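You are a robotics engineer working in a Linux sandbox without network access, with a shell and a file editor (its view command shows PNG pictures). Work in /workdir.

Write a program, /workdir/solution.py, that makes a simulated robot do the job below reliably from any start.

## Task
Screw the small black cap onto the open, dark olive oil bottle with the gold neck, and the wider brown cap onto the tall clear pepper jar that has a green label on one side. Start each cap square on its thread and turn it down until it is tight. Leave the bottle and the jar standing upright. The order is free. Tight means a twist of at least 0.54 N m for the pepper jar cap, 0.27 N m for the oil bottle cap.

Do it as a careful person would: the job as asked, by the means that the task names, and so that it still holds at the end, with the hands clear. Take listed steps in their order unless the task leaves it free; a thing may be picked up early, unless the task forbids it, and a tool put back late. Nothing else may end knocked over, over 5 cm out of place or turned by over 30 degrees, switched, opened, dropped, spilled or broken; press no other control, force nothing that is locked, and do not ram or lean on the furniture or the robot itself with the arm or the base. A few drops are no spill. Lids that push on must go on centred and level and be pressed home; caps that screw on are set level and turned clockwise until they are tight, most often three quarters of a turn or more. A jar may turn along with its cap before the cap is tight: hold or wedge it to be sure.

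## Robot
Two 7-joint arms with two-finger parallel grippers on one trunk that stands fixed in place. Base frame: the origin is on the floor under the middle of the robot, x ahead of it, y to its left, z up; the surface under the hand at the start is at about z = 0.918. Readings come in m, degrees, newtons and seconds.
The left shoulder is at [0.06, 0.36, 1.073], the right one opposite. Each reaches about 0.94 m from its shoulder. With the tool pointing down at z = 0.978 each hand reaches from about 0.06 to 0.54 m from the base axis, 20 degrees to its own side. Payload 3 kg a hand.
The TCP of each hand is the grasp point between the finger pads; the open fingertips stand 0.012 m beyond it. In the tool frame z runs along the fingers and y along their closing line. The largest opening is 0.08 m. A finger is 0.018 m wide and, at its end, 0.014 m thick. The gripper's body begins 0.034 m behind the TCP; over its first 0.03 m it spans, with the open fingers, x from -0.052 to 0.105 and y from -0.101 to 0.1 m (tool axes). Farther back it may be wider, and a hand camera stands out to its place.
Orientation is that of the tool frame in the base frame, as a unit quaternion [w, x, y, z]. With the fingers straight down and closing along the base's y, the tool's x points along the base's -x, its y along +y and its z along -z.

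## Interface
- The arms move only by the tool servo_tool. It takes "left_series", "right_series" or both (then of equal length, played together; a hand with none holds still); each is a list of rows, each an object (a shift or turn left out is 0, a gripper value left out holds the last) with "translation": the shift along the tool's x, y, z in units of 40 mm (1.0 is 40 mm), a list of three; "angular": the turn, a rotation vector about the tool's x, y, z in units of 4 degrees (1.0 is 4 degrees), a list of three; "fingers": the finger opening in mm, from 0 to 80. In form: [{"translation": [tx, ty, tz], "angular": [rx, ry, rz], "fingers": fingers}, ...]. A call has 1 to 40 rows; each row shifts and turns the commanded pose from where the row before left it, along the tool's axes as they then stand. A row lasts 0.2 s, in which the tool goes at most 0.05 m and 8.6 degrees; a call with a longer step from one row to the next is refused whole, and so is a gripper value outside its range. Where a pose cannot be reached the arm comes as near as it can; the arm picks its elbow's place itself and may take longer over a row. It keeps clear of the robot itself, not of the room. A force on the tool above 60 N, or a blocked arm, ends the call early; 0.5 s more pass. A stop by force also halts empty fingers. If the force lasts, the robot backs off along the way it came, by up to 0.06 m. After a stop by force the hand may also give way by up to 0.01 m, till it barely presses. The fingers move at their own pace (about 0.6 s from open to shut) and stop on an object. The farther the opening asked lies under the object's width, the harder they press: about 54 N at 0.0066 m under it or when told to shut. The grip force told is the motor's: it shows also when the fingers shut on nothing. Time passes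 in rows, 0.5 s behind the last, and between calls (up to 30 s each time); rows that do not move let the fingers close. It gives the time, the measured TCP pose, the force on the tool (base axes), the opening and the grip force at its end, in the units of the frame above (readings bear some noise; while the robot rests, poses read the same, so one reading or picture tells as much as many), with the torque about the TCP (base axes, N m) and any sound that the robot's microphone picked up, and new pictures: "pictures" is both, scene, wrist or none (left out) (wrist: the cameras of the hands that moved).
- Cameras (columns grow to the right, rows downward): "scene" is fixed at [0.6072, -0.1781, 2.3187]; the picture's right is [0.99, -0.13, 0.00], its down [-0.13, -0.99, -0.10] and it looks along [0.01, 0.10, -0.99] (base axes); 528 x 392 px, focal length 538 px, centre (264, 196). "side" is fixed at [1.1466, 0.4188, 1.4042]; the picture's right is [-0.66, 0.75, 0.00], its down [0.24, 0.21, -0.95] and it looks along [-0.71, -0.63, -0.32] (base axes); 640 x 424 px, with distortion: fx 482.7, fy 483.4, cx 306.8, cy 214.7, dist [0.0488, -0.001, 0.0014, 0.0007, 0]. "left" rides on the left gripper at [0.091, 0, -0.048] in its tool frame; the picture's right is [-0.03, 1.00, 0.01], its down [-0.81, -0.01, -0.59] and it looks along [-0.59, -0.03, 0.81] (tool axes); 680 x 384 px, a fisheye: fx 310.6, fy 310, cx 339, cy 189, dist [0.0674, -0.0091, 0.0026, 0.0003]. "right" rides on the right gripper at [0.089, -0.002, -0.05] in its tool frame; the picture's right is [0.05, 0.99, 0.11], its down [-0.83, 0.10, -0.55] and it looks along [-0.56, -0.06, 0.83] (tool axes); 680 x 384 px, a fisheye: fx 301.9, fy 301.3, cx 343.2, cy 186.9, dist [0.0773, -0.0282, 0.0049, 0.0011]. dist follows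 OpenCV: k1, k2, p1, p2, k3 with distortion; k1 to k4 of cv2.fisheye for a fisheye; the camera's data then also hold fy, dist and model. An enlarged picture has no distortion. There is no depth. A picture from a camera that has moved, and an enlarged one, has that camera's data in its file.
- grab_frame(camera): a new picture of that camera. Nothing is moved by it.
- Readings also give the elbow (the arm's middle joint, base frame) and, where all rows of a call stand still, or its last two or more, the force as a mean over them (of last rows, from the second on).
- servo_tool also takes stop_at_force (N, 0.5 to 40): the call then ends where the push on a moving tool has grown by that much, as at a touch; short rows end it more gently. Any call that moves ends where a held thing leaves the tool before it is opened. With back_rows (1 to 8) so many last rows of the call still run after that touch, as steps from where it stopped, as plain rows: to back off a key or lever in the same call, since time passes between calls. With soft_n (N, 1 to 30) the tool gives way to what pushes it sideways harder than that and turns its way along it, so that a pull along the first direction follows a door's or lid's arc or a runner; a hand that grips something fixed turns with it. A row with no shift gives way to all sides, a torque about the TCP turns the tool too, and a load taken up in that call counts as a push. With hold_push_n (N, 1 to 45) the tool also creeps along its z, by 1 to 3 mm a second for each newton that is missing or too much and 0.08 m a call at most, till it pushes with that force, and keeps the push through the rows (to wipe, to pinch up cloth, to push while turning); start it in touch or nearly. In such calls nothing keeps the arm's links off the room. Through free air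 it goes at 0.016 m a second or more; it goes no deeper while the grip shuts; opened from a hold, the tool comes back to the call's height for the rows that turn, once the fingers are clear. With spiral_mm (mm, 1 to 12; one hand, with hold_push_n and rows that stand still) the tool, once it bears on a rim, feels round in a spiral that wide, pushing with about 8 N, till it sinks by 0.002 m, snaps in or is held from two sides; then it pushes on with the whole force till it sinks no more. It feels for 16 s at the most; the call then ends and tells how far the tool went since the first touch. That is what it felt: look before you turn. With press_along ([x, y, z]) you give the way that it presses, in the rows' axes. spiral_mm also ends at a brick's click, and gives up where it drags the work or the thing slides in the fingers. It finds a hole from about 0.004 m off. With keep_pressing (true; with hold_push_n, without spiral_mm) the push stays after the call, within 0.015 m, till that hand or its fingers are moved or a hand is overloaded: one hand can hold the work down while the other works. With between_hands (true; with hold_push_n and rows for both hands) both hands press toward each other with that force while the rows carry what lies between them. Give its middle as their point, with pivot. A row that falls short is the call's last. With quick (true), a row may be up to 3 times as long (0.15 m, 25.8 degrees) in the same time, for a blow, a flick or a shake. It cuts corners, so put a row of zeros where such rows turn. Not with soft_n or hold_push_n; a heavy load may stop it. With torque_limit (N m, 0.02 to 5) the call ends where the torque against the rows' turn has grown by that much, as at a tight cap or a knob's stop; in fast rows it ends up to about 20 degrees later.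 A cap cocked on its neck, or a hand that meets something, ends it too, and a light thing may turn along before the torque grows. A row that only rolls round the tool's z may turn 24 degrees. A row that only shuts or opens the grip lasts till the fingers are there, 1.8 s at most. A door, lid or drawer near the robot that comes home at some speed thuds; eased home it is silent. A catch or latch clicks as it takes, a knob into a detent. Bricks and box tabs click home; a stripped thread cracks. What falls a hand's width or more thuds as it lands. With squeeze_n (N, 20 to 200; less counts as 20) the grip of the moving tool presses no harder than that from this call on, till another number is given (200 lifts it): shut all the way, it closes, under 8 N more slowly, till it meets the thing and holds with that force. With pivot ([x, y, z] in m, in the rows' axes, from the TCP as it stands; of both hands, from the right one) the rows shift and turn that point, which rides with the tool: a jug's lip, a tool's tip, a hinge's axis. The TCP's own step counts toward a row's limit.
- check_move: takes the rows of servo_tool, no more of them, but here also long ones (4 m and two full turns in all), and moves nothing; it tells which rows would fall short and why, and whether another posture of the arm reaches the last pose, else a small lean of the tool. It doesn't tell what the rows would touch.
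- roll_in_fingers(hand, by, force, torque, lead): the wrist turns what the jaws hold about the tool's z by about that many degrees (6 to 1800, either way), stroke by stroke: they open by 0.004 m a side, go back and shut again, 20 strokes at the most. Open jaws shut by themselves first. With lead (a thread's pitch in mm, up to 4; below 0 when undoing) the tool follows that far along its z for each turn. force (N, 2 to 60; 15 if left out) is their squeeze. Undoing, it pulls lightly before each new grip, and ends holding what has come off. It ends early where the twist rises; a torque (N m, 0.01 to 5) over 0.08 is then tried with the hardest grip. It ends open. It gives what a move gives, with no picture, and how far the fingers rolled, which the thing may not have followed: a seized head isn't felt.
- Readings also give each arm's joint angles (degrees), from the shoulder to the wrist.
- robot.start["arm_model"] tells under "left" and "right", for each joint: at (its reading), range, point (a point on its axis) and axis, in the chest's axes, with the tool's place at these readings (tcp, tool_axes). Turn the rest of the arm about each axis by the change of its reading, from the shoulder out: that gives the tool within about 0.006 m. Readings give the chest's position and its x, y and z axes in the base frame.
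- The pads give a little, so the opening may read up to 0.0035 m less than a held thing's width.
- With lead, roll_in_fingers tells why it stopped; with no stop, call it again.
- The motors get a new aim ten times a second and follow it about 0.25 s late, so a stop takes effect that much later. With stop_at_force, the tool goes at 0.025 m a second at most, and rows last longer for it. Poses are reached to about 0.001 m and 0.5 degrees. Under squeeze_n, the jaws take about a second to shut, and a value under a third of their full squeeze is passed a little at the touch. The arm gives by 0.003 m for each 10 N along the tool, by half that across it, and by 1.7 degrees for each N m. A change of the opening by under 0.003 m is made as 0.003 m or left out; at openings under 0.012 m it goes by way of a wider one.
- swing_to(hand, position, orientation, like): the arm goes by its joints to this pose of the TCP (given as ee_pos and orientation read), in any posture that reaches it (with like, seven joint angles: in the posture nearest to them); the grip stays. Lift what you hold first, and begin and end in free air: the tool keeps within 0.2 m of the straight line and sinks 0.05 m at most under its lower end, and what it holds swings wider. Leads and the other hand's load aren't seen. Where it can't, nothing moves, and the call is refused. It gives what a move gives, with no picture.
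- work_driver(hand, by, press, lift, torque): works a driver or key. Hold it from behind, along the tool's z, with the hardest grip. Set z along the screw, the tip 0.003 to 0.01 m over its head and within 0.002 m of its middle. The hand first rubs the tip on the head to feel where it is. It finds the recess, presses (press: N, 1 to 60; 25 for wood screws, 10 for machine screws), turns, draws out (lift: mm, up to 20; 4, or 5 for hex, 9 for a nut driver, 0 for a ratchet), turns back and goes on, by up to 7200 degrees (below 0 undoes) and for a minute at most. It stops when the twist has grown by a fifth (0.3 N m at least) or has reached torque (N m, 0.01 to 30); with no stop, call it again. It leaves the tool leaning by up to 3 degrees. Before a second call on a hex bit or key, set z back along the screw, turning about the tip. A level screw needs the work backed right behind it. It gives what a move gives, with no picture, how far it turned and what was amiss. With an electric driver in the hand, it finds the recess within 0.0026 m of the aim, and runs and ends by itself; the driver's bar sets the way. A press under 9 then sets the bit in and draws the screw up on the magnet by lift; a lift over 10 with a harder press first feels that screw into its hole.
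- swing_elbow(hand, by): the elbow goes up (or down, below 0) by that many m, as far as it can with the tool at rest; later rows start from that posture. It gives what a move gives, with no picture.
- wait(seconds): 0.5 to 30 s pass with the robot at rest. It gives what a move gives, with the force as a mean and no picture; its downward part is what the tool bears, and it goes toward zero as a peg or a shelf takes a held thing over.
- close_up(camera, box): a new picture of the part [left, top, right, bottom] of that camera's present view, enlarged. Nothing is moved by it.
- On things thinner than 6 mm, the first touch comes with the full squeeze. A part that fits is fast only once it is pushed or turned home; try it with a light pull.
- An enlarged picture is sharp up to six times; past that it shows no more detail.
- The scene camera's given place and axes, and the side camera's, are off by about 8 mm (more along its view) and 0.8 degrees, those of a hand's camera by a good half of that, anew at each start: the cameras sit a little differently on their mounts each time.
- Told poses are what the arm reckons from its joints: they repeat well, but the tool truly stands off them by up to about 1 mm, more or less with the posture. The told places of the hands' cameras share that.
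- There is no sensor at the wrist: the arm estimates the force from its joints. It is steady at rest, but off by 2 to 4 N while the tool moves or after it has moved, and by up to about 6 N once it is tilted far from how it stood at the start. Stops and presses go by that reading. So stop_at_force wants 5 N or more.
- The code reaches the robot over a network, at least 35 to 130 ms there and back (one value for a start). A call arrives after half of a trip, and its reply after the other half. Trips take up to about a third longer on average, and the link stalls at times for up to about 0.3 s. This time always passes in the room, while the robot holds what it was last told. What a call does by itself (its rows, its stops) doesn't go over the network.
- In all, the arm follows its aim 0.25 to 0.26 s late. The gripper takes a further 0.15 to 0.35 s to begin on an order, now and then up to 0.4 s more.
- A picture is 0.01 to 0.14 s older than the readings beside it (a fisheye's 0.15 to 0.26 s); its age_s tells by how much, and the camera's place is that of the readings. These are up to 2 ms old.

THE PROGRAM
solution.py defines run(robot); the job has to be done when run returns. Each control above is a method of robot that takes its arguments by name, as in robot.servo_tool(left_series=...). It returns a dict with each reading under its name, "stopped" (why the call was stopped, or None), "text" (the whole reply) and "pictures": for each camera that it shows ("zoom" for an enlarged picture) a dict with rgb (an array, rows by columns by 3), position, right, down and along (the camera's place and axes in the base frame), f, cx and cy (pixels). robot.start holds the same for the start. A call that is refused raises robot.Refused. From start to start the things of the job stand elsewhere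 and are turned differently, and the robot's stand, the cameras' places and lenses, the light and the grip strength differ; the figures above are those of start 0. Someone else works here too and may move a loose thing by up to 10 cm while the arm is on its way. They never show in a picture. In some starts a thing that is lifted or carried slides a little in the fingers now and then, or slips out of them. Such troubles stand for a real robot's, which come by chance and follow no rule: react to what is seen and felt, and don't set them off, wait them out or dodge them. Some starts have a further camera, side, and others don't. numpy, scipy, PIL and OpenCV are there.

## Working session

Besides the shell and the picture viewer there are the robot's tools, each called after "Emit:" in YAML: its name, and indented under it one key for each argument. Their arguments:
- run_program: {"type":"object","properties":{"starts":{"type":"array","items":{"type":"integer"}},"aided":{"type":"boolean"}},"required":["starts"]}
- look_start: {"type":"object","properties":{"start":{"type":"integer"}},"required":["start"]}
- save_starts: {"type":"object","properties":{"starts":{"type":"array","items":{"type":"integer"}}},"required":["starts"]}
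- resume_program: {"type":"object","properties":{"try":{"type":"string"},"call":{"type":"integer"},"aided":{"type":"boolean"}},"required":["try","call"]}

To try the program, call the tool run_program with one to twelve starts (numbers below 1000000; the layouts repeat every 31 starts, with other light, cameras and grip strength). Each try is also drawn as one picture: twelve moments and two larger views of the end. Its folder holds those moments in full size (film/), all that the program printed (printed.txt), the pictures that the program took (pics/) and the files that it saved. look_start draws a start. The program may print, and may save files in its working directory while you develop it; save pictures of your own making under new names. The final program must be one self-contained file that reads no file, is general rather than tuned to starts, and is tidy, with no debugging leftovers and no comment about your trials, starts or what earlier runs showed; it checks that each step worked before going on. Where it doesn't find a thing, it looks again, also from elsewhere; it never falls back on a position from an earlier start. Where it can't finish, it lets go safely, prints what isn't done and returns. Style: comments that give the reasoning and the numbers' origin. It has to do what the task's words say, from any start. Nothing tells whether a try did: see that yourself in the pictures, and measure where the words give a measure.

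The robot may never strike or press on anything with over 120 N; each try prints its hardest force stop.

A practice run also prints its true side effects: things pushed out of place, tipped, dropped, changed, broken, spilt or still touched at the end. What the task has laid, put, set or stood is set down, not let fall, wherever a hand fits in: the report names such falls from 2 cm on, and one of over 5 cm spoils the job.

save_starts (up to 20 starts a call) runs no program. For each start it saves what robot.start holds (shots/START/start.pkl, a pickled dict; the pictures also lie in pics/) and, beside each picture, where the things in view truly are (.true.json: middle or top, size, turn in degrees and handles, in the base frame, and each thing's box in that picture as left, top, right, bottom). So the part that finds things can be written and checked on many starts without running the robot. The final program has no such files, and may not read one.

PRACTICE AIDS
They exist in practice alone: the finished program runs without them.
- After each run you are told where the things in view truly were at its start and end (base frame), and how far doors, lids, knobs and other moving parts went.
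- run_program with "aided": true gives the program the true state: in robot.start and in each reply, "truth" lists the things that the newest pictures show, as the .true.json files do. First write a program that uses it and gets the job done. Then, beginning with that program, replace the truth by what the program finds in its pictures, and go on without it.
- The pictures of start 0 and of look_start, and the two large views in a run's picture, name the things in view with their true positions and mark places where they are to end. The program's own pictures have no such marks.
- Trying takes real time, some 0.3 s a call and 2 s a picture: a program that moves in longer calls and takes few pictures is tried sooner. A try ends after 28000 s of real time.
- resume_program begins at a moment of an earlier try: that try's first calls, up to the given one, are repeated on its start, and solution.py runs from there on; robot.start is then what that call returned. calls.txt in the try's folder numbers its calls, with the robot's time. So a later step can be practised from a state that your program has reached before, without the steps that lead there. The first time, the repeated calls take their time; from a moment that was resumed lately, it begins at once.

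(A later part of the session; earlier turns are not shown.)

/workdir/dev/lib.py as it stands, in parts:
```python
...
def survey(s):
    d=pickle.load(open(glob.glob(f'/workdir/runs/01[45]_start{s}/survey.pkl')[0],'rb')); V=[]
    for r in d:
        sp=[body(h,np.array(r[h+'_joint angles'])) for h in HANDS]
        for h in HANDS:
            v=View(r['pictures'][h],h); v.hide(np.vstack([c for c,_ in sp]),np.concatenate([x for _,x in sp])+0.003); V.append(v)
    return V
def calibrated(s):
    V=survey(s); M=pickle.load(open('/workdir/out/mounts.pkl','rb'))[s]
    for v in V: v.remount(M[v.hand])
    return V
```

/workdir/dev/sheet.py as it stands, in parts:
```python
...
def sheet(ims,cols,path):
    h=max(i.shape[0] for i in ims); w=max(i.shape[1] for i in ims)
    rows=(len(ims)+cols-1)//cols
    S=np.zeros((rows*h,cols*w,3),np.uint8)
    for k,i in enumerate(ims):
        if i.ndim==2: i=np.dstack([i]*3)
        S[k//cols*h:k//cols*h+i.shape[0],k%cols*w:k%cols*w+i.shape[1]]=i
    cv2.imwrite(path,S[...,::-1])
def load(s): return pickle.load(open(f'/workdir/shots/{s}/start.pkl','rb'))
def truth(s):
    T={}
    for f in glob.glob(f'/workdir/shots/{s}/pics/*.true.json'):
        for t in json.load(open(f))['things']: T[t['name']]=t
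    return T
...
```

View /workdir/out/a.png

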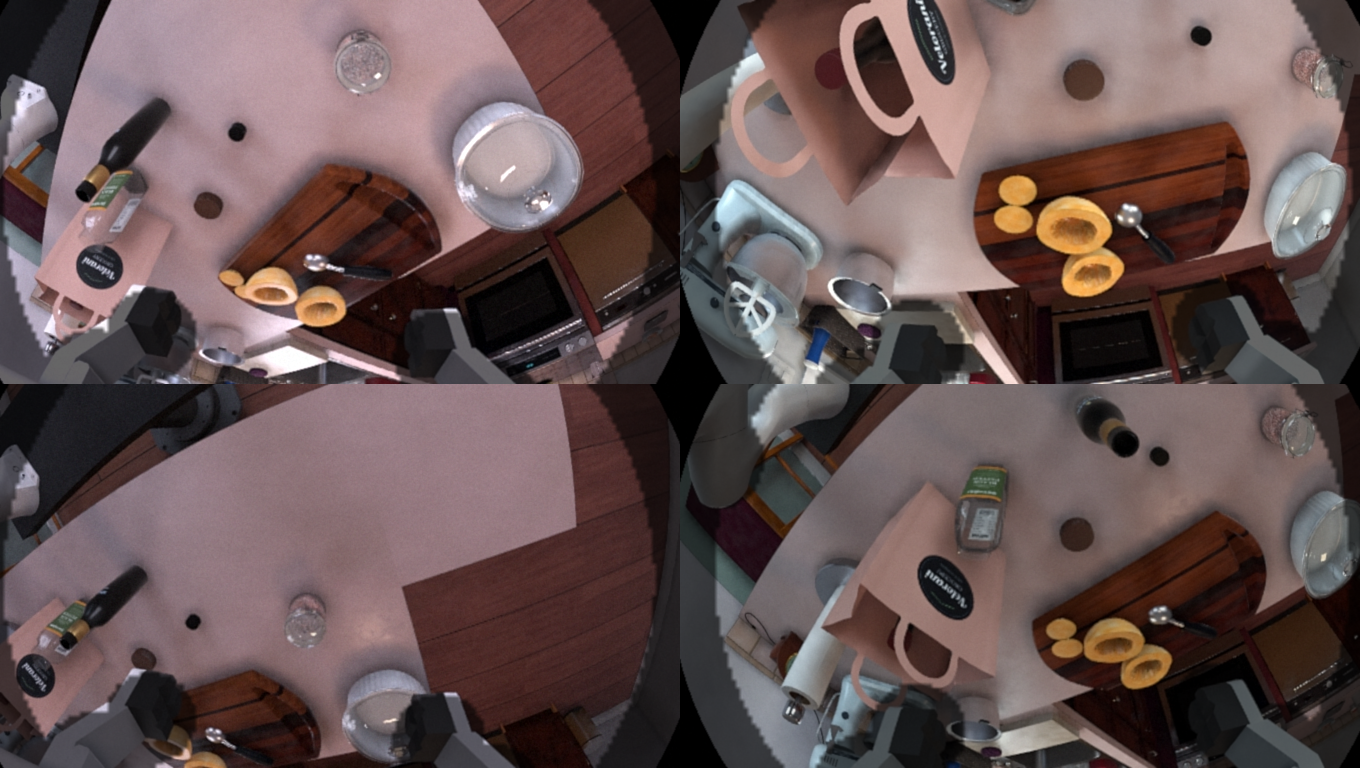

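```bash
cd /workdir && ls && cat src/10_head.py src/20_arm.py src/30_camera.py
```

```text
dev
out
pics
runs
shots
solution.py
src
start0
"""Screw the two loose caps onto the olive oil bottle and the pepper jar.

The hand cameras first survey the counter: that calibrates their mounts, finds the four things and
maps what stands round them.  Then, for each vessel: carry it to a spot that both arms can work
at (only if they cannot where it stands), set its cap on, hold its body with one hand while the
other turns the cap to its stop, and put it back.  Every pose is chosen from many candidates by
its clearance and its joint margins, and every thing is measured afresh before it is touched.

Lengths are in metres and angles in degrees unless a name says otherwise.
"""
import itertools

import cv2
import numpy as np
from scipy import ndimage, sparse
from scipy.optimize import least_squares
from scipy.sparse.csgraph import dijkstra
from scipy.spatial import cKDTree
from scipy.spatial.transform import Rotation

HANDS = ("left", "right")
OTHER = {"left": "right", "right": "left"}
UP = np.array([0.0, 0.0, 1.0])


class Trouble(Exception):
    """A step did not work; the caller lets go, looks again and makes a new plan."""


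# ---------------------------------------------------------------------------------------------
# Small geometry.  Everything broadcasts over leading axes, so thousands of poses go at once.
# ---------------------------------------------------------------------------------------------

def dot(a, b):
    return np.einsum("...i,...i->...", a, b)


def norm(v):
    return np.sqrt(dot(v, v))


def unit(v):
    return v / (norm(v)[..., None] + 1e-12)


def vec(*parts):
    return np.stack(np.broadcast_arrays(*parts), -1).astype(float)


def wrap(angle, period=360):
    return (angle + period / 2) % period - period / 2


def heading(yaw):
    return vec(np.cos(np.radians(yaw)), np.sin(np.radians(yaw)), 0)


def bearing(v):
    return np.degrees(np.arctan2(v[..., 1], v[..., 0]))


def turned(v, axis, angle):
    c, s = np.cos(np.radians(angle))[..., None], np.sin(np.radians(angle))[..., None]
    return v * c + np.cross(axis, v) * s + axis * dot(axis, v)[..., None] * (1 - c)


def tool_axes(yaw, pitch, flip=1):
    """Tool frame with a level closing line, pointing to `yaw` and `pitch` under the horizon.

    With flip = 1 the camera is on the lower (or rear) side, with flip = -1 opposite.
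    """
    yaw, pitch, flip = np.broadcast_arrays(yaw, pitch, flip)
    y = heading(yaw + 90.0)
    z = turned(heading(yaw), y, pitch)
    y = y * flip[..., None]
    return np.stack([np.cross(y, z), y, z], -1)


# ---------------------------------------------------------------------------------------------
# The arms.  Lengths and ranges are those of robot.start["arm_model"]; the left arm's readings
# are those of a mirrored right arm.
# ---------------------------------------------------------------------------------------------

UPPER_ARM, ELBOW_OFFSET, FOREARM, WRIST_OFFSET, WRIST_TO_TCP = 0.316, 0.0825, 0.384, 0.088, 0.2071
LOW = np.array([-164.0, -99, -164, 27, -164, -33, -209])  # at 27 the elbow is stretched
HIGH = np.array([164.0, 99, 164, 174, 164, 179, 119])
MIRROR = {"left": np.array([1.0, -1, 1]), "right": np.ones(3)}
SHOULDER = np.array([0.06, -0.36, 1.073])

# Spheres (x, y, z, radius) round the hand in tool axes, from the data sheet and side pictures.
HAND_SPHERES = np.array(
    [(0, y, -0.053, 0.023) for y in (-0.082, -0.055, -0.028, 0, 0.028, 0.055, 0.082)]  # palm
    + [(0, y, -0.082, 0.033) for y in (-0.075, -0.038, 0, 0.038, 0.075)]  # housing
    + [(-0.038, 0, -0.074, 0.021), (-0.038, 0, -0.095, 0.021)]  # box on its back
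    + [(0.091, 0, -0.056, 0.026), (0.06, 0, -0.085, 0.016)]  # camera and its stalk
    + [(0, y, -0.122, 0.036) for y in (-0.058, 0.058)]  # grip and plug on the flange
    + [(0, 0, z, 0.051) for z in (-0.135, -0.17, -0.205, -0.245)])  # last link
FINGER_SPHERES = 4  # these come first in body()
PALM_SPHERES = FINGER_SPHERES + 14  # up to here the spheres are close to what the hand holds


def links(hand, q):
    """Joint axes, elbow, wrist, TCP and tool axes for the postures q."""
    a1 = np.broadcast_to(UP, q.shape[:-1] + (3,))
    axes = [a1, heading(q[..., 0] + 90)]
    for joint in range(1, 6):
        axes.append(turned(axes[-2], axes[-1], q[..., joint]))
    _, _, a3, a4, a5, a6, z = axes
    elbow = SHOULDER + UPPER_ARM * a3 + ELBOW_OFFSET * np.cross(a4, a3)
    wrist = elbow - ELBOW_OFFSET * np.cross(a4, a5) + FOREARM * a5
    back = np.cross(a6, z)
    tcp = wrist - WRIST_OFFSET * back + WRIST_TO_TCP * z
    m = MIRROR[hand]
    x, z = turned(back, z, q[..., 6]) * m, z * m
    return np.stack(axes, -2) * m, elbow * m, wrist * m, tcp * m, np.stack([x, np.cross(z, x), z], -1)


def tool_pose(hand, q):
    return links(hand, q)[3:]


def body(hand, q, gap=0.08):
    """Centres and radii of spheres that cover fingers, hand and arm, in that order."""
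    axes, elbow, wrist, tcp, tool = links(hand, q)
    _, a2, a3, a4, a5, a6, _ = np.moveaxis(axes, -2, 0)
    side = a6 * MIRROR[hand][1]  # the forearm bows out to the same side on both arms
    shoulder = SHOULDER * MIRROR[hand]
    fingers = [(0, s * (gap / 2 + y), z, r) for s in (-1, 1)
               for y, z, r in ((0.007, 0.002, 0.012), (0.016, -0.021, 0.015))]
    local = np.vstack([fingers, HAND_SPHERES])
    arm = [(wrist, 0.058), (wrist + 0.075 * side, 0.06),
           ((wrist + tcp - WRIST_TO_TCP * tool[..., 2]) / 2, 0.055)]
    arm += [(wrist - along * a5 + out * side, r) for along, out, r in
            ((0.07, 0.08, 0.05), (0.13, 0.07, 0.045), (0.19, 0.03, 0.06), (0.25, 0, 0.062), (0.31, 0, 0.065))]
    arm += [(elbow + out * a4, 0.068) for out in (-0.05, 0.05)]
    arm += [(shoulder + along * a3, 0.07) for along in (0.27, 0.19, 0.11)]
    arm += [(shoulder + out * a2, 0.07) for out in (-0.06, 0.06)]
    centres = np.concatenate([tcp[..., None, :] + local[:, :3] @ np.swapaxes(tool, -1, -2),
                              np.stack([c for c, _ in arm], -2)], -2)
    return centres, np.r_[local[:, 3], [r for _, r in arm]]


def postures(hand, tcp, tool, step=8):
    """All postures for n poses, with the last joint in steps: (index of the pose, angles).

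    The last joint's angle fixes the wrist, its distance fixes the elbow's bend, and the rest
    follows in closed form, with two branches at the wrist and two at the shoulder.
    """
    m = MIRROR[hand]
    index, q7 = (a.ravel() for a in np.meshgrid(np.arange(len(tool)), np.arange(LOW[6] + 3, HIGH[6], step)))
    z = (tool[..., 2] * m)[index]
    back = turned((tool[..., 0] * m)[index], z, -q7)
    wrist = np.broadcast_to(tcp * m, (len(tool), 3))[index] - SHOULDER - WRIST_TO_TCP * z + WRIST_OFFSET * back
    upper, fore = np.hypot(UPPER_ARM, ELBOW_OFFSET), np.hypot(FOREARM, ELBOW_OFFSET)
    near = (norm(wrist) < upper + fore) & (norm(wrist) > 0.2)
    index, q7, z, back, wrist = (a[near] for a in (index, q7, z, back, wrist))
    span, a6 = norm(wrist), np.cross(z, back)
    kinks = np.arctan2(ELBOW_OFFSET, [UPPER_ARM, FOREARM])
    q4 = np.pi - np.arccos((upper ** 2 + fore ** 2 - span ** 2) / (2 * upper * fore)) + kinks.sum()
    cone = np.arccos((fore ** 2 + span ** 2 - upper ** 2) / (2 * fore * span)) + kinks[1]
    u, v = -dot(wrist, back), dot(wrist, z)
    ratio = span * np.cos(cone) / np.hypot(u, v)
    found = []
    for wrist_branch, shoulder_branch in itertools.product((1, -1), repeat=2):
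        q6 = np.arctan2(u, v) + wrist_branch * np.arccos(np.clip(ratio, -1, 1))
        a5 = turned(z, a6, -np.degrees(q6))
        a4 = unit(np.cross(wrist, a5))
        a3 = turned(a5, a4, -np.degrees(q4))
        q1 = bearing(shoulder_branch * a3)
        a2 = heading(q1 + 90)
        rest = vec(shoulder_branch * np.arccos(np.clip(a3[:, 2], -1, 1)),
                   np.arctan2(dot(np.cross(a2, a4), a3), dot(a2, a4)), q4,
                   np.arctan2(dot(np.cross(a4, a6), a5), dot(a4, a6)), q6)
        q = np.c_[q1, wrap(np.degrees(rest)), q7]
        ok = (abs(ratio) <= 1) & (slack(q) > 0)
        found.append((index[ok], q[ok]))
    return tuple(np.concatenate(part) for part in zip(*found))


def slack(q):
    """Degrees that are left to the nearest end of a joint's range."""
    return np.minimum(q - LOW, HIGH - q).min(-1)


def follow(hand, q, tcp, tool):
    """The posture in which a short straight move from q to a pose ends, and by how much it misses.

    servo_tool moves the joints about as little as it can, so this takes least-squares steps too.
    """
    handed = MIRROR[hand][1]
    shoulder = SHOULDER * MIRROR[hand]
    for last in (False, False, False, True):
        axes, elbow, wrist, now, now_tool = links(hand, q)
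        twist = np.cross(now_tool, tool, axis=-2).sum(-1) / 2
        if last:
            return q, norm(tcp - now) + 0.1 * norm(twist)
        levers = np.stack([now - shoulder] * 3 + [now - elbow, now - wrist, now - wrist, 0 * now], -2)
        jacobian = handed * np.concatenate([np.cross(axes, levers), axes], -1)
        error = np.concatenate([tcp - now, twist], -1)[..., None]
        step = jacobian @ np.linalg.solve(np.swapaxes(jacobian, -1, -2) @ jacobian + 1e-5 * np.eye(6), error)
        q = q + np.clip(np.degrees(step[..., 0]), -20, 20)


# ---------------------------------------------------------------------------------------------
# Cameras
# ---------------------------------------------------------------------------------------------

class View:
    """One picture of a hand camera (fisheye, or a pinhole close-up) with its pose."""

    def __init__(self, picture, hand):
        self.hand = hand
        self.rgb = np.ascontiguousarray(picture["rgb"], np.uint8)
        self.size = np.array(self.rgb.shape[1::-1])
        self.focal = np.array([picture["f"], picture.get("fy", picture["f"])], float)
        self.centre = np.array([picture["cx"], picture["cy"]]) - 0.5  # as a pixel index
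        self.fisheye = picture["dist"] if picture.get("model") == "fisheye" else None
        axes = np.array([picture["right"], picture["down"], picture["along"]], float).T
        self.told = np.array(picture["position"], float), Rotation.from_matrix(axes).as_matrix()
        self.pos, self.axes = self.told
        self.free = np.ones(self.rgb.shape[:2], np.float32)  # 0 where the robot hides the room

    def remount(self, mount):
        """Correct the told pose by a shift (m) and a turn (rad), both in the camera's axes."""
        pos, axes = self.told
        self.pos = pos + axes @ mount[:3]
        self.axes = axes @ Rotation.from_rotvec(mount[3:]).as_matrix()

    def project(self, points):
        c = (points - self.pos) @ self.axes
        if self.fisheye is None:
            return c[..., :2] / np.maximum(c[..., 2:], 1e-3) * self.focal + self.centre
        r = np.hypot(c[..., 0], c[..., 1]) + 1e-12
        t = np.minimum(np.arctan2(r, c[..., 2]), 1.5)
        k, t2 = self.fisheye, t * t
        t = t * (1 + t2 * (k[0] + t2 * (k[1] + t2 * (k[2] + t2 * k[3]))))
        return c[..., :2] * (t / r)[..., None] * self.focal + self.centre

    def local_rays(self, pixels):
        flat = (np.asarray(pixels, float) - self.centre) / self.focal
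        if self.fisheye is not None and flat.size:
            flat = cv2.fisheye.undistortPoints(flat.reshape(-1, 1, 2), np.eye(3),
                                               np.array(self.fisheye, float)).reshape(flat.shape)
        return unit(vec(flat[..., 0], flat[..., 1], 1))

    def rays(self, pixels):
        return self.local_rays(pixels) @ self.axes.T

    def hide(self, centres, radii):
        """Mark what the robot's spheres cover, and the fisheye's dark corners, as unseen."""
        step = 4
        rows, cols = np.mgrid[0:self.size[1]:step, 0:self.size[0]:step] + (step - 1) / 2
        rays = self.rays(vec(cols, rows))
        to = centres - self.pos
        apart = norm(to) > radii + 0.015  # leaves out the spheres of the camera's own housing
        edge = np.sqrt(dot(to, to)[apart] - radii[apart] ** 2)
        free = (rays @ to[apart].T < edge).all(-1) & (rays @ self.axes[:, 2] > np.cos(0.98))
        self.free = cv2.resize(free.astype(np.float32), tuple(map(int, self.size)))


def sample(image, pixels):
    """Bilinear values of a float image at any array of pixels; 0 outside of it."""
    flat = np.asarray(pixels, np.float32).reshape(-1, 2)
    padded = np.pad(flat, ((0, 1024 - len(flat) % 1024), (0, 0))).reshape(-1, 1024, 2)
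    values = cv2.remap(image, padded, None, cv2.INTER_LINEAR)
    return values.reshape(-1, *image.shape[2:])[:len(flat)].reshape(pixels.shape[:-1] + image.shape[2:])


def calibrate(views):
    """Find how both cameras truly sit on their hands, and the room points that show it.

    The arm's poses are good to 1 mm but the mounts only to 5 mm and 0.5 degrees.  Rays to the
    same feature from two poses must meet, which fixes the six unknowns of each mount.
    """
    sift = cv2.SIFT_create(1500, contrastThreshold=0.015)
    found = []
    for view in views:
        grey = cv2.cvtColor(view.rgb, cv2.COLOR_RGB2GRAY)
        mask = cv2.erode((view.free > 0.9).astype(np.uint8), np.ones((9, 9)))
        keys, codes = sift.detectAndCompute(np.sqrt(grey * 255.0).astype(np.uint8), mask)
        # SIFT doubles the picture first, which shifts its key points by a quarter pixel.
        found.append((view.local_rays(np.array([k.pt for k in keys]).reshape(-1, 2) - 0.25), codes))
    pairs = []
    for (i, (rays_i, codes_i)), (j, (rays_j, codes_j)) in itertools.combinations(enumerate(found), 2):
        if min(len(rays_i), len(rays_j)) > 2 and norm(views[i].pos - views[j].pos) > 0.04:
            pairs += [(i, j, rays_i[m.queryIdx], rays_j[m.trainIdx])
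                      for m, second in cv2.BFMatcher().knnMatch(codes_i, codes_j, 2)
                      if m.distance < 0.75 * second.distance]
    if len(pairs) < 100:
        raise Trouble("the hand cameras show too little to be calibrated")
    first, second, ray_a, ray_b = map(np.array, zip(*pairs))

    def meet(mounts):
        for view in views:
            view.remount(mounts.reshape(2, 6)[HANDS.index(view.hand)])
        pos, axes = np.array([v.pos for v in views]), np.array([v.axes for v in views])
        a, b = dot(axes[first], ray_a[:, None]), dot(axes[second], ray_b[:, None])
        base, n = pos[second] - pos[first], np.cross(a, b)
        miss = dot(base, n) / np.hypot(norm(np.cross(base, a)), norm(np.cross(base, b)))
        depth = dot(np.cross(base, b), n) / (dot(n, n) + 1e-12)
        return miss, depth, pos[first] + a * depth[:, None]

    spread = np.tile([0.005] * 3 + [0.008] * 3, 2)
    mounts = np.zeros(12)
    for scale in (0.008, 0.003, 0.001):  # radians; a pixel is about 0.003
        miss, depth, _ = meet(mounts)
        good = (abs(miss) < 4 * scale) & (depth > 0.08)
        mounts = least_squares(lambda m: np.r_[meet(m)[0][good] / scale, m / spread], mounts,
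                               x_scale=spread, loss="soft_l1").x
    miss, depth, points = meet(mounts)
    calibrate.info=(len(miss),(abs(miss)<0.003).sum(),np.median(abs(miss[abs(miss)<0.004])))
    return dict(zip(HANDS, mounts.reshape(2, 6))), points[(abs(miss) < 0.002) & (depth > 0.08)]
```

```bash
cd /workdir && cat dev/lib.py dev/sheet.py dev/base.py dev/e8.py && ls dev out runs | head -150
```

```text
import glob,pickle,json,sys,time
for f in sorted(glob.glob('/workdir/src/*.py')): exec(compile(open(f).read(),f,'exec'))
sys.path.insert(0,'/workdir/dev')
from sheet import sheet,truth
np.set_printoptions(precision=4,suppress=True,linewidth=200)
STARTS=[0,1,2,3,4,5,6,7,8,9,10,11,12,14,17,18,19,20,21,22,24,25,27,29]
def survey(s):
    d=pickle.load(open(glob.glob(f'/workdir/runs/01[45]_start{s}/survey.pkl')[0],'rb')); V=[]
    for r in d:
        sp=[body(h,np.array(r[h+'_joint angles'])) for h in HANDS]
        for h in HANDS:
            v=View(r['pictures'][h],h); v.hide(np.vstack([c for c,_ in sp]),np.concatenate([x for _,x in sp])+0.003); V.append(v)
    return V
def calibrated(s):
    V=survey(s); M=pickle.load(open('/workdir/out/mounts.pkl','rb'))[s]
    for v in V: v.remount(M[v.hand])
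    return V
import sys,pickle,cv2,numpy as np,json,glob
def sheet(ims,cols,path):
    h=max(i.shape[0] for i in ims); w=max(i.shape[1] for i in ims)
    rows=(len(ims)+cols-1)//cols
    S=np.zeros((rows*h,cols*w,3),np.uint8)
    for k,i in enumerate(ims):
        if i.ndim==2: i=np.dstack([i]*3)
        S[k//cols*h:k//cols*h+i.shape[0],k%cols*w:k%cols*w+i.shape[1]]=i
    cv2.imwrite(path,S[...,::-1])
def load(s): return pickle.load(open(f'/workdir/shots/{s}/start.pkl','rb'))
def truth(s):
    T={}
    for f in glob.glob(f'/workdir/shots/{s}/pics/*.true.json'):
        for t in json.load(open(f))['things']: T[t['name']]=t
    return T
if __name__=='__main__':
    cam=sys.argv[1]; ss=eval(sys.argv[2]); ims=[]
    for s in ss:
        d=load(s)
        if cam in d['pictures']:
            im=d['pictures'][cam]['rgb'].copy(); cv2.putText(im,str(s),(5,20),0,0.7,(255,0,0),2); ims.append(im)
    sheet(ims,int(sys.argv[3]),sys.argv[4])
import numpy as np, cv2, pickle, time
from scipy.spatial.transform import Rotation as Rot
def unit(v):
    v=np.asarray(v,float); return v/np.linalg.norm(v,axis=-1,keepdims=True)
def quat(q): return Rot.from_quat([q[1],q[2],q[3],q[0]]).as_matrix()
def toquat(R):
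    q=Rot.from_matrix(R).as_quat(); return [float(q[3]),float(q[0]),float(q[1]),float(q[2])]
def Rz(a): return Rot.from_euler('z',a,degrees=True).as_matrix()
def Ry(a): return Rot.from_euler('y',a,degrees=True).as_matrix()
def Rx(a): return Rot.from_euler('x',a,degrees=True).as_matrix()
DOWN=np.diag([-1.,1,-1])
def toolR(yaw,pitch=90,flip=False):
    R=Rz(yaw)@Ry(pitch-90)@DOWN
    return R@Rz(180) if flip else R
class Cam:
    def __init__(s,p):
        s.rgb=p.get('rgb'); s.pos=np.array(p['position'],float)
        s.R=np.array([p['right'],p['down'],p['along']],float).T
        s.f=np.array([p['f'],p.get('fy',p['f'])]); s.c=np.array([p['cx'],p['cy']]); s.model=p.get('model'); s.dist=np.array(p.get('dist',[0]*5),float)
    def project(s,P):
        c=(np.asarray(P,float)-s.pos)@s.R
        if s.model=='fisheye':
            r=np.hypot(c[...,0],c[...,1])+1e-12; t=np.arctan2(r,c[...,2]); k=s.dist
            td=t*(1+t**2*(k[0]+t**2*(k[1]+t**2*(k[2]+t**2*k[3]))))
            n=c[...,:2]*(td/r)[...,None]
        else:
            n=c[...,:2]/c[...,2:]
            if s.model:
                k1,k2,p1,p2,k3=s.dist; x,y=n[...,0],n[...,1]; r2=x*x+y*y; g=1+r2*(k1+r2*(k2+r2*k3))
                n=np.stack([x*g+2*p1*x*y+p2*(r2+2*x*x),y*g+p1*(r2+2*y*y)+2*p2*x*y],-1)
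        return n*s.f+s.c
    def ray(s,uv):
        uv=np.asarray(uv,float); K=np.array([[s.f[0],0,s.c[0]],[0,s.f[1],s.c[1]],[0,0,1]])
        q=uv.reshape(-1,1,2)
        n=cv2.fisheye.undistortPoints(q,K,s.dist) if s.model=='fisheye' else cv2.undistortPoints(q,K,s.dist)
        n=n.reshape(uv.shape)
        return unit(np.concatenate([n,np.ones_like(n[...,:1])],-1)@s.R.T)
    def hit(s,uv,z):
        d=s.ray(uv); return s.pos+d*((z-s.pos[2])/d[...,2:])
class Bot:
    def __init__(s,robot): s.r=robot; s.s=dict(robot.start); s.n=0
    def take(s,r):
        s.s.update(r); return r
    def pose(s,h): return np.array(s.s[h+'_ee_pos']),quat(s.s[h+'_orientation'])
    def rows(s,h,p,R=None,step=0.03,ang=6,fingers=None):
        p0,R0=s.pose(h); p=np.array(p,float); R=R0 if R is None else R
        rv=Rot.from_matrix(R0.T@R).as_rotvec(degrees=True)
        n=int(max(1,np.ceil(np.linalg.norm(p-p0)/step),np.ceil(np.linalg.norm(rv)/ang))); n=min(n,40)
        out=[]
        for i in range(n):
            Ri=R0@Rot.from_rotvec(rv*i/n,degrees=True).as_matrix()
            row={'translation':(Ri.T@(p-p0)/n/0.04).tolist(),'angular':(rv/n/4).tolist()}
            if fingers is not None: row['fingers']=fingers
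            out.append(row)
        return out
    def servo(s,h,rows,**k): return s.take(s.r.servo_tool(**{h+'_series':rows},**k))
    def move(s,h,p,R=None,step=0.03,ang=6,fingers=None,**k):
        return s.servo(h,s.rows(h,p,R,step,ang,fingers),**k)
    def grip(s,h,mm,**k): return s.servo(h,[{'fingers':mm}],**k)
    def show(s,h,tag=''):
        p,R=s.pose(h)
        print(tag,h,p,'z',R[:,2].round(3),'F',s.s[h+'_ft_force'],'T',s.s[h+'_torque'],'gap',s.s[h+'_finger_gap'],s.s[h+'_gripper_force'],'q',s.s[h+'_joint angles'],s.s['stopped'],[l for l in s.s['text'].split('\n') if not l.startswith(('left_','right_','t:','chest'))])
    def zoom(s,cam,P,half):
        c=Cam(s.r.grab_frame(camera=cam)['pictures'][cam]); u,v=c.project(P); H,W=c.rgb.shape[:2]
        r=s.r.close_up(camera=cam,box=[int(max(0,u-half)),int(max(0,v-half)),int(min(W,u+half)),int(min(H,v+half))])
        if 'truth' in r: s.s['truth']=r['truth']
        return Cam(r['pictures']['zoom'])
def tr(b,names=('olive oil bottle','oil bottle cap')):
    print('     ',[(t['centre'],t.get('yaw'),t.get('tilt')) for t in b.s['truth'] if t['name'] in names])
def brief(b,h,tag):
    p,R=b.pose(h); print(tag,p,'yaw %.0f'%np.degrees(np.arctan2(-R[1,0],-R[0,0])),'F',b.s[h+'_ft_force'],'T',b.s[h+'_torque'],b.s[h+'_finger_gap'],b.s[h+'_gripper_force'],b.s['stopped'],[l for l in b.s['text'].split('\n') if not l.startswith(('left_','right_','t:','chest','left joints','right joints'))])
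ST=[(0.30,0.46,1.42,-25,78),(0.30,0.27,1.50,-15,88),(0.30,0.08,1.42,0,75),(0.43,0.04,1.40,35,85),(0.56,0.17,1.37,10,85),(0.44,0.25,1.47,-35,86),(0.62,0.32,1.37,-55,80),(0.47,0.46,1.40,-30,95)]
PAIR=[2,1,0,7,6,5,4,3]
def run(robot):
    b=Bot(robot)
    b.take(robot.servo_tool(left_series=[{'translation':[0.3,0,-(1.4-b.pose('left')[0][2])/0.16]}]*4,right_series=[{'translation':[0.3,0,-(1.4-b.pose('right')[0][2])/0.16]}]*4))
    out=[dict(robot.start)]
    for k in range(8):
        order=('left','right') if k in(0,5,6,7,4) else ('right','left')
        for h in order:
            x,y,z,yaw,pitch=ST[k if h=='left' else PAIR[k]]; s=1 if h=='left' else -1
            b.move(h,[x,s*y,z],toolR(s*yaw,pitch),step=0.04)
            if b.s['stopped'] or 'reach' in b.s['text']: b.show(h)
        b.take(robot.servo_tool(left_series=[{}],right_series=[{}],pictures='wrist'))
        out.append(dict(b.s))
    pickle.dump(out,open('survey.pkl','wb'))
dev:
base.py
e1.py
e2.py
e3.py
e4.py
e5.py
e5b.py
e6.py
e7.py
e8.py
kin.py
lib.py
sheet.py
t1.py
t2.py
zs.py

out:
a.png
b.png
mounts.pkl

runs:
003_start2
004_start2
005_start2
006_start2
007_start2
008_start2
009_start2
010_start2
011_start2
012_start2
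013_start20
013_start25
014_start0
014_start1
014_start10
014_start12
014_start14
014_start17
014_start3
014_start4
014_start5
014_start6
014_start7
014_start8
015_start11
015_start18
015_start19
015_start2
015_start20
015_start21
015_start22
015_start24
015_start25
015_start27
015_start29
015_start9
```

```bash
cd /workdir && cat > dev/t3.py <<'E'
exec(open('/workdir/dev/lib.py').read())
s=int(sys.argv[1])
V=calibrated(s)
sheet([cv2.resize(v.rgb,None,fx=0.6,fy=0.6,interpolation=cv2.INTER_AREA) for v in V[2:]],4,'out/a.png')
for k,t in truth(s).items(): print(k,{a:b for a,b in t.items() if a not in('name','box')})
E
python dev/t3.py 4
```

```text
olive oil bottle {'centre': [0.96, 0.197, 1.045], 'size': [0.052, 0.052, 0.243], 'yaw': 11.0, 'tilt': 0, 'foot_top_z': [0.924, 1.167]}
pepper jar {'centre': [0.737, 0.361, 1.022], 'size': [0.064, 0.072, 0.197], 'yaw': -131.0, 'tilt': 0, 'foot_top_z': [0.924, 1.121]}
squash half {'centre': [0.546, 0.218, 0.997], 'size': [0.122, 0.108, 0.066], 'yaw': 61.0, 'tilt': 0, 'foot_top_z': [0.964, 1.029]}
squash end {'centre': [0.549, 0.324, 0.974], 'size': [0.07, 0.066, 0.021], 'yaw': 51.0, 'tilt': 0, 'foot_top_z': [0.964, 0.985]}
ice cream scoop {'centre': [0.451, 0.062, 0.979], 'size': [0.213, 0.049, 0.031], 'yaw': 37.0, 'tilt': 0, 'foot_top_z': [0.963, 0.995]}
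```

View /workdir/out/a.png

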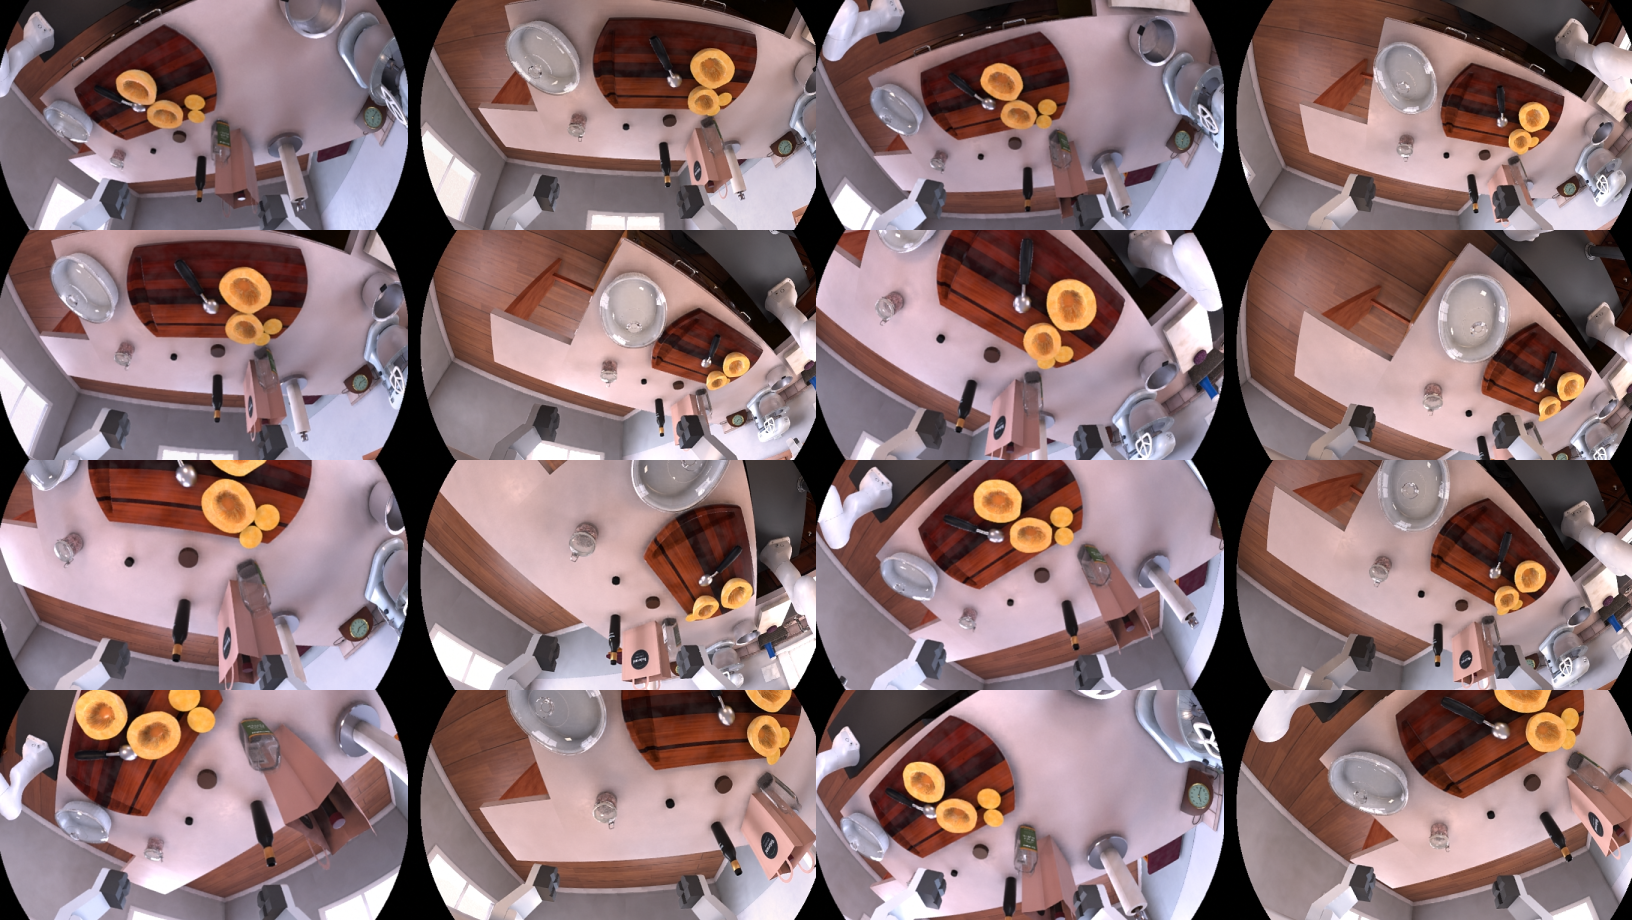

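```bash
cd /workdir && ls runs/014_start4 runs/014_start4/pics | head -80; cat > dev/t4.py <<'E'
import pickle,glob,json
ALL={}
import sys; sys.path.insert(0,'dev')
from sheet import truth
for s in range(40):
    T=dict(truth(s))
    g=glob.glob(f'/workdir/runs/01[45]_start{s}/survey.pkl')
    if g:
        d=pickle.load(open(g[0],'rb'))
        for r in d:
            for t in r.get('truth',[]): T[t['name']]=t
    ALL[s]=T
    print(s,bool(g),' | '.join(f"{n[:10]} {T[n]['centre'][0]:.3f} {T[n]['centre'][1]:.3f}" if n in T else n[:10]+' --' for n in ('olive oil bottle','pepper jar','oil bottle cap','pepper jar cap')), len(T))
print({n for T in ALL.values() for n in T})
E
python dev/t4.py
```

```text
runs/014_start4:
calls.txt
film
film.png
pics
printed.txt
solution.py
survey.pkl

runs/014_start4/pics:
000_left.json
000_left.png
000_right.json
000_right.png
000_scene.json
000_scene.png
000_side.json
000_side.png
004_left.json
004_left.png
004_right.json
004_right.png
008_left.json
008_left.png
008_right.json
008_right.png
012_left.json
012_left.png
012_right.json
012_right.png
016_left.json
016_left.png
016_right.json
016_right.png
020_left.json
020_left.png
020_right.json
020_right.png
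024_left.json
024_left.png
024_right.json
024_right.png
027_left.json
027_left.png
027_right.json
027_right.png
031_left.json
031_left.png
031_right.json
031_right.png
0 True olive oil  0.527 -0.195 | pepper jar 0.792 -0.124 | oil bottle 0.668 0.094 | pepper jar -- 10
1 True olive oil  0.433 0.085 | pepper jar 0.676 -0.071 | oil bottle 0.616 0.168 | pepper jar -- 9
2 True olive oil  0.452 -0.061 | pepper jar 0.603 -0.095 | oil bottle -- | pepper jar -- 8
3 True olive oil  0.386 -0.099 | pepper jar 0.519 -0.039 | oil bottle 0.564 0.100 | pepper jar -- 11
4 True olive oil  0.960 0.197 | pepper jar 0.737 0.361 | oil bottle -- | pepper jar -- 12
5 True olive oil  0.367 -0.061 | pepper jar 0.719 -0.171 | oil bottle -- | pepper jar -- 10
6 True olive oil  0.471 -0.044 | pepper jar 0.593 -0.141 | oil bottle 0.590 0.087 | pepper jar -- 11
7 True olive oil  0.944 0.227 | pepper jar 0.644 0.594 | oil bottle -- | pepper jar -- 11
8 True olive oil  0.692 0.548 | pepper jar 0.808 0.311 | oil bottle -- | pepper jar -- 12
9 True olive oil  0.494 -0.048 | pepper jar 0.575 -0.154 | oil bottle 0.618 0.016 | pepper jar 0.698 -0.023 13
10 True olive oil  0.916 0.109 | pepper jar 0.826 0.230 | oil bottle -- | pepper jar -- 3
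11 True olive oil  0.585 -0.133 | pepper jar 0.672 -0.027 | oil bottle -- | pepper jar -- 7
12 True olive oil  0.835 0.192 | pepper jar 0.734 0.198 | oil bottle -- | pepper jar -- 13
13 False olive oil  0.493 -0.042 | pepper jar 0.620 -0.121 | oil bottle -- | pepper jar -- 6
14 True olive oil  0.882 0.143 | pepper jar 0.746 0.445 | oil bottle -- | pepper jar -- 12
15 False olive oil  0.470 0.003 | pepper jar 0.581 -0.041 | oil bottle -- | pepper jar -- 9
16 False olive oil  0.412 -0.103 | pepper jar 0.541 -0.017 | oil bottle -- | pepper jar -- 7
17 True olive oil  0.726 -0.160 | pepper jar 0.857 0.029 | oil bottle -- | pepper jar -- 5
18 True olive oil  0.887 0.155 | pepper jar 0.752 0.483 | oil bottle -- | pepper jar -- 12
19 True olive oil  0.583 0.074 | pepper jar 0.571 -0.105 | oil bottle 0.683 0.150 | pepper jar -- 10
20 True olive oil  0.502 0.016 | pepper jar 0.545 -0.121 | oil bottle 0.647 0.153 | pepper jar -- 11
21 True olive oil  0.908 0.072 | pepper jar 0.733 0.243 | oil bottle -- | pepper jar -- 12
22 True olive oil  0.676 0.406 | pepper jar 0.708 0.293 | oil bottle -- | pepper jar -- 13
23 False olive oil  0.463 -0.063 | pepper jar 0.614 -0.045 | oil bottle -- | pepper jar -- 5
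24 True olive oil  0.362 -0.086 | pepper jar 0.686 -0.074 | oil bottle -- | pepper jar -- 9
25 True olive oil  0.678 0.312 | pepper jar 0.667 0.409 | oil bottle -- | pepper jar -- 12
26 False olive oil  0.446 -0.066 | pepper jar 0.540 0.039 | oil bottle 0.680 0.130 | pepper jar -- 10
27 True olive oil  0.518 0.172 | pepper jar 0.464 -0.087 | oil bottle -- | pepper jar -- 9
28 False olive oil  0.443 -0.075 | pepper jar 0.665 -0.098 | oil bottle 0.597 0.154 | pepper jar -- 10
29 True olive oil  0.460 0.027 | pepper jar 0.468 -0.174 | oil bottle -- | pepper jar 0.642 -0.119 11
30 False olive oil  0.387 -0.072 | pepper jar 0.671 -0.153 | oil bottle -- | pepper jar 0.645 -0.033 7
31 False olive oil  0.527 -0.195 | pepper jar 0.792 -0.124 | oil bottle -- | pepper jar -- 5
32 False olive oil  0.433 0.085 | pepper jar 0.676 -0.071 | oil bottle -- | pepper jar -- 6
33 False olive oil  0.452 -0.061 | pepper jar 0.603 -0.095 | oil bottle -- | pepper jar -- 5
34 False olive oil  0.386 -0.099 | pepper jar 0.519 -0.039 | oil bottle -- | pepper jar -- 8
35 False olive oil  0.960 0.197 | pepper jar 0.737 0.361 | oil bottle -- | pepper jar -- 6
36 False olive oil  0.367 -0.060 | pepper jar 0.719 -0.170 | oil bottle -- | pepper jar -- 6
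37 False olive oil  0.471 -0.044 | pepper jar 0.593 -0.141 | oil bottle 0.590 0.087 | pepper jar -- 7
38 False olive oil  0.944 0.227 | pepper jar 0.644 0.594 | oil bottle -- | pepper jar -- 7
39 False olive oil  0.692 0.547 | pepper jar 0.808 0.311 | oil bottle -- | pepper jar -- 6
{'pepper jar cap', 'paper towel roll', 'glass lid', 'squash half', 'vinegar bottle', 'pepper jar', 'salt jar', 'vinegar bottle cap', 'squash end', 'paper towel stand', 'casserole dish', 'salt jar lid', 'paper bag', 'ice cream scoop', 'carving board', 'salt jar clasp', 'oil bottle cap', 'olive oil bottle'}
```

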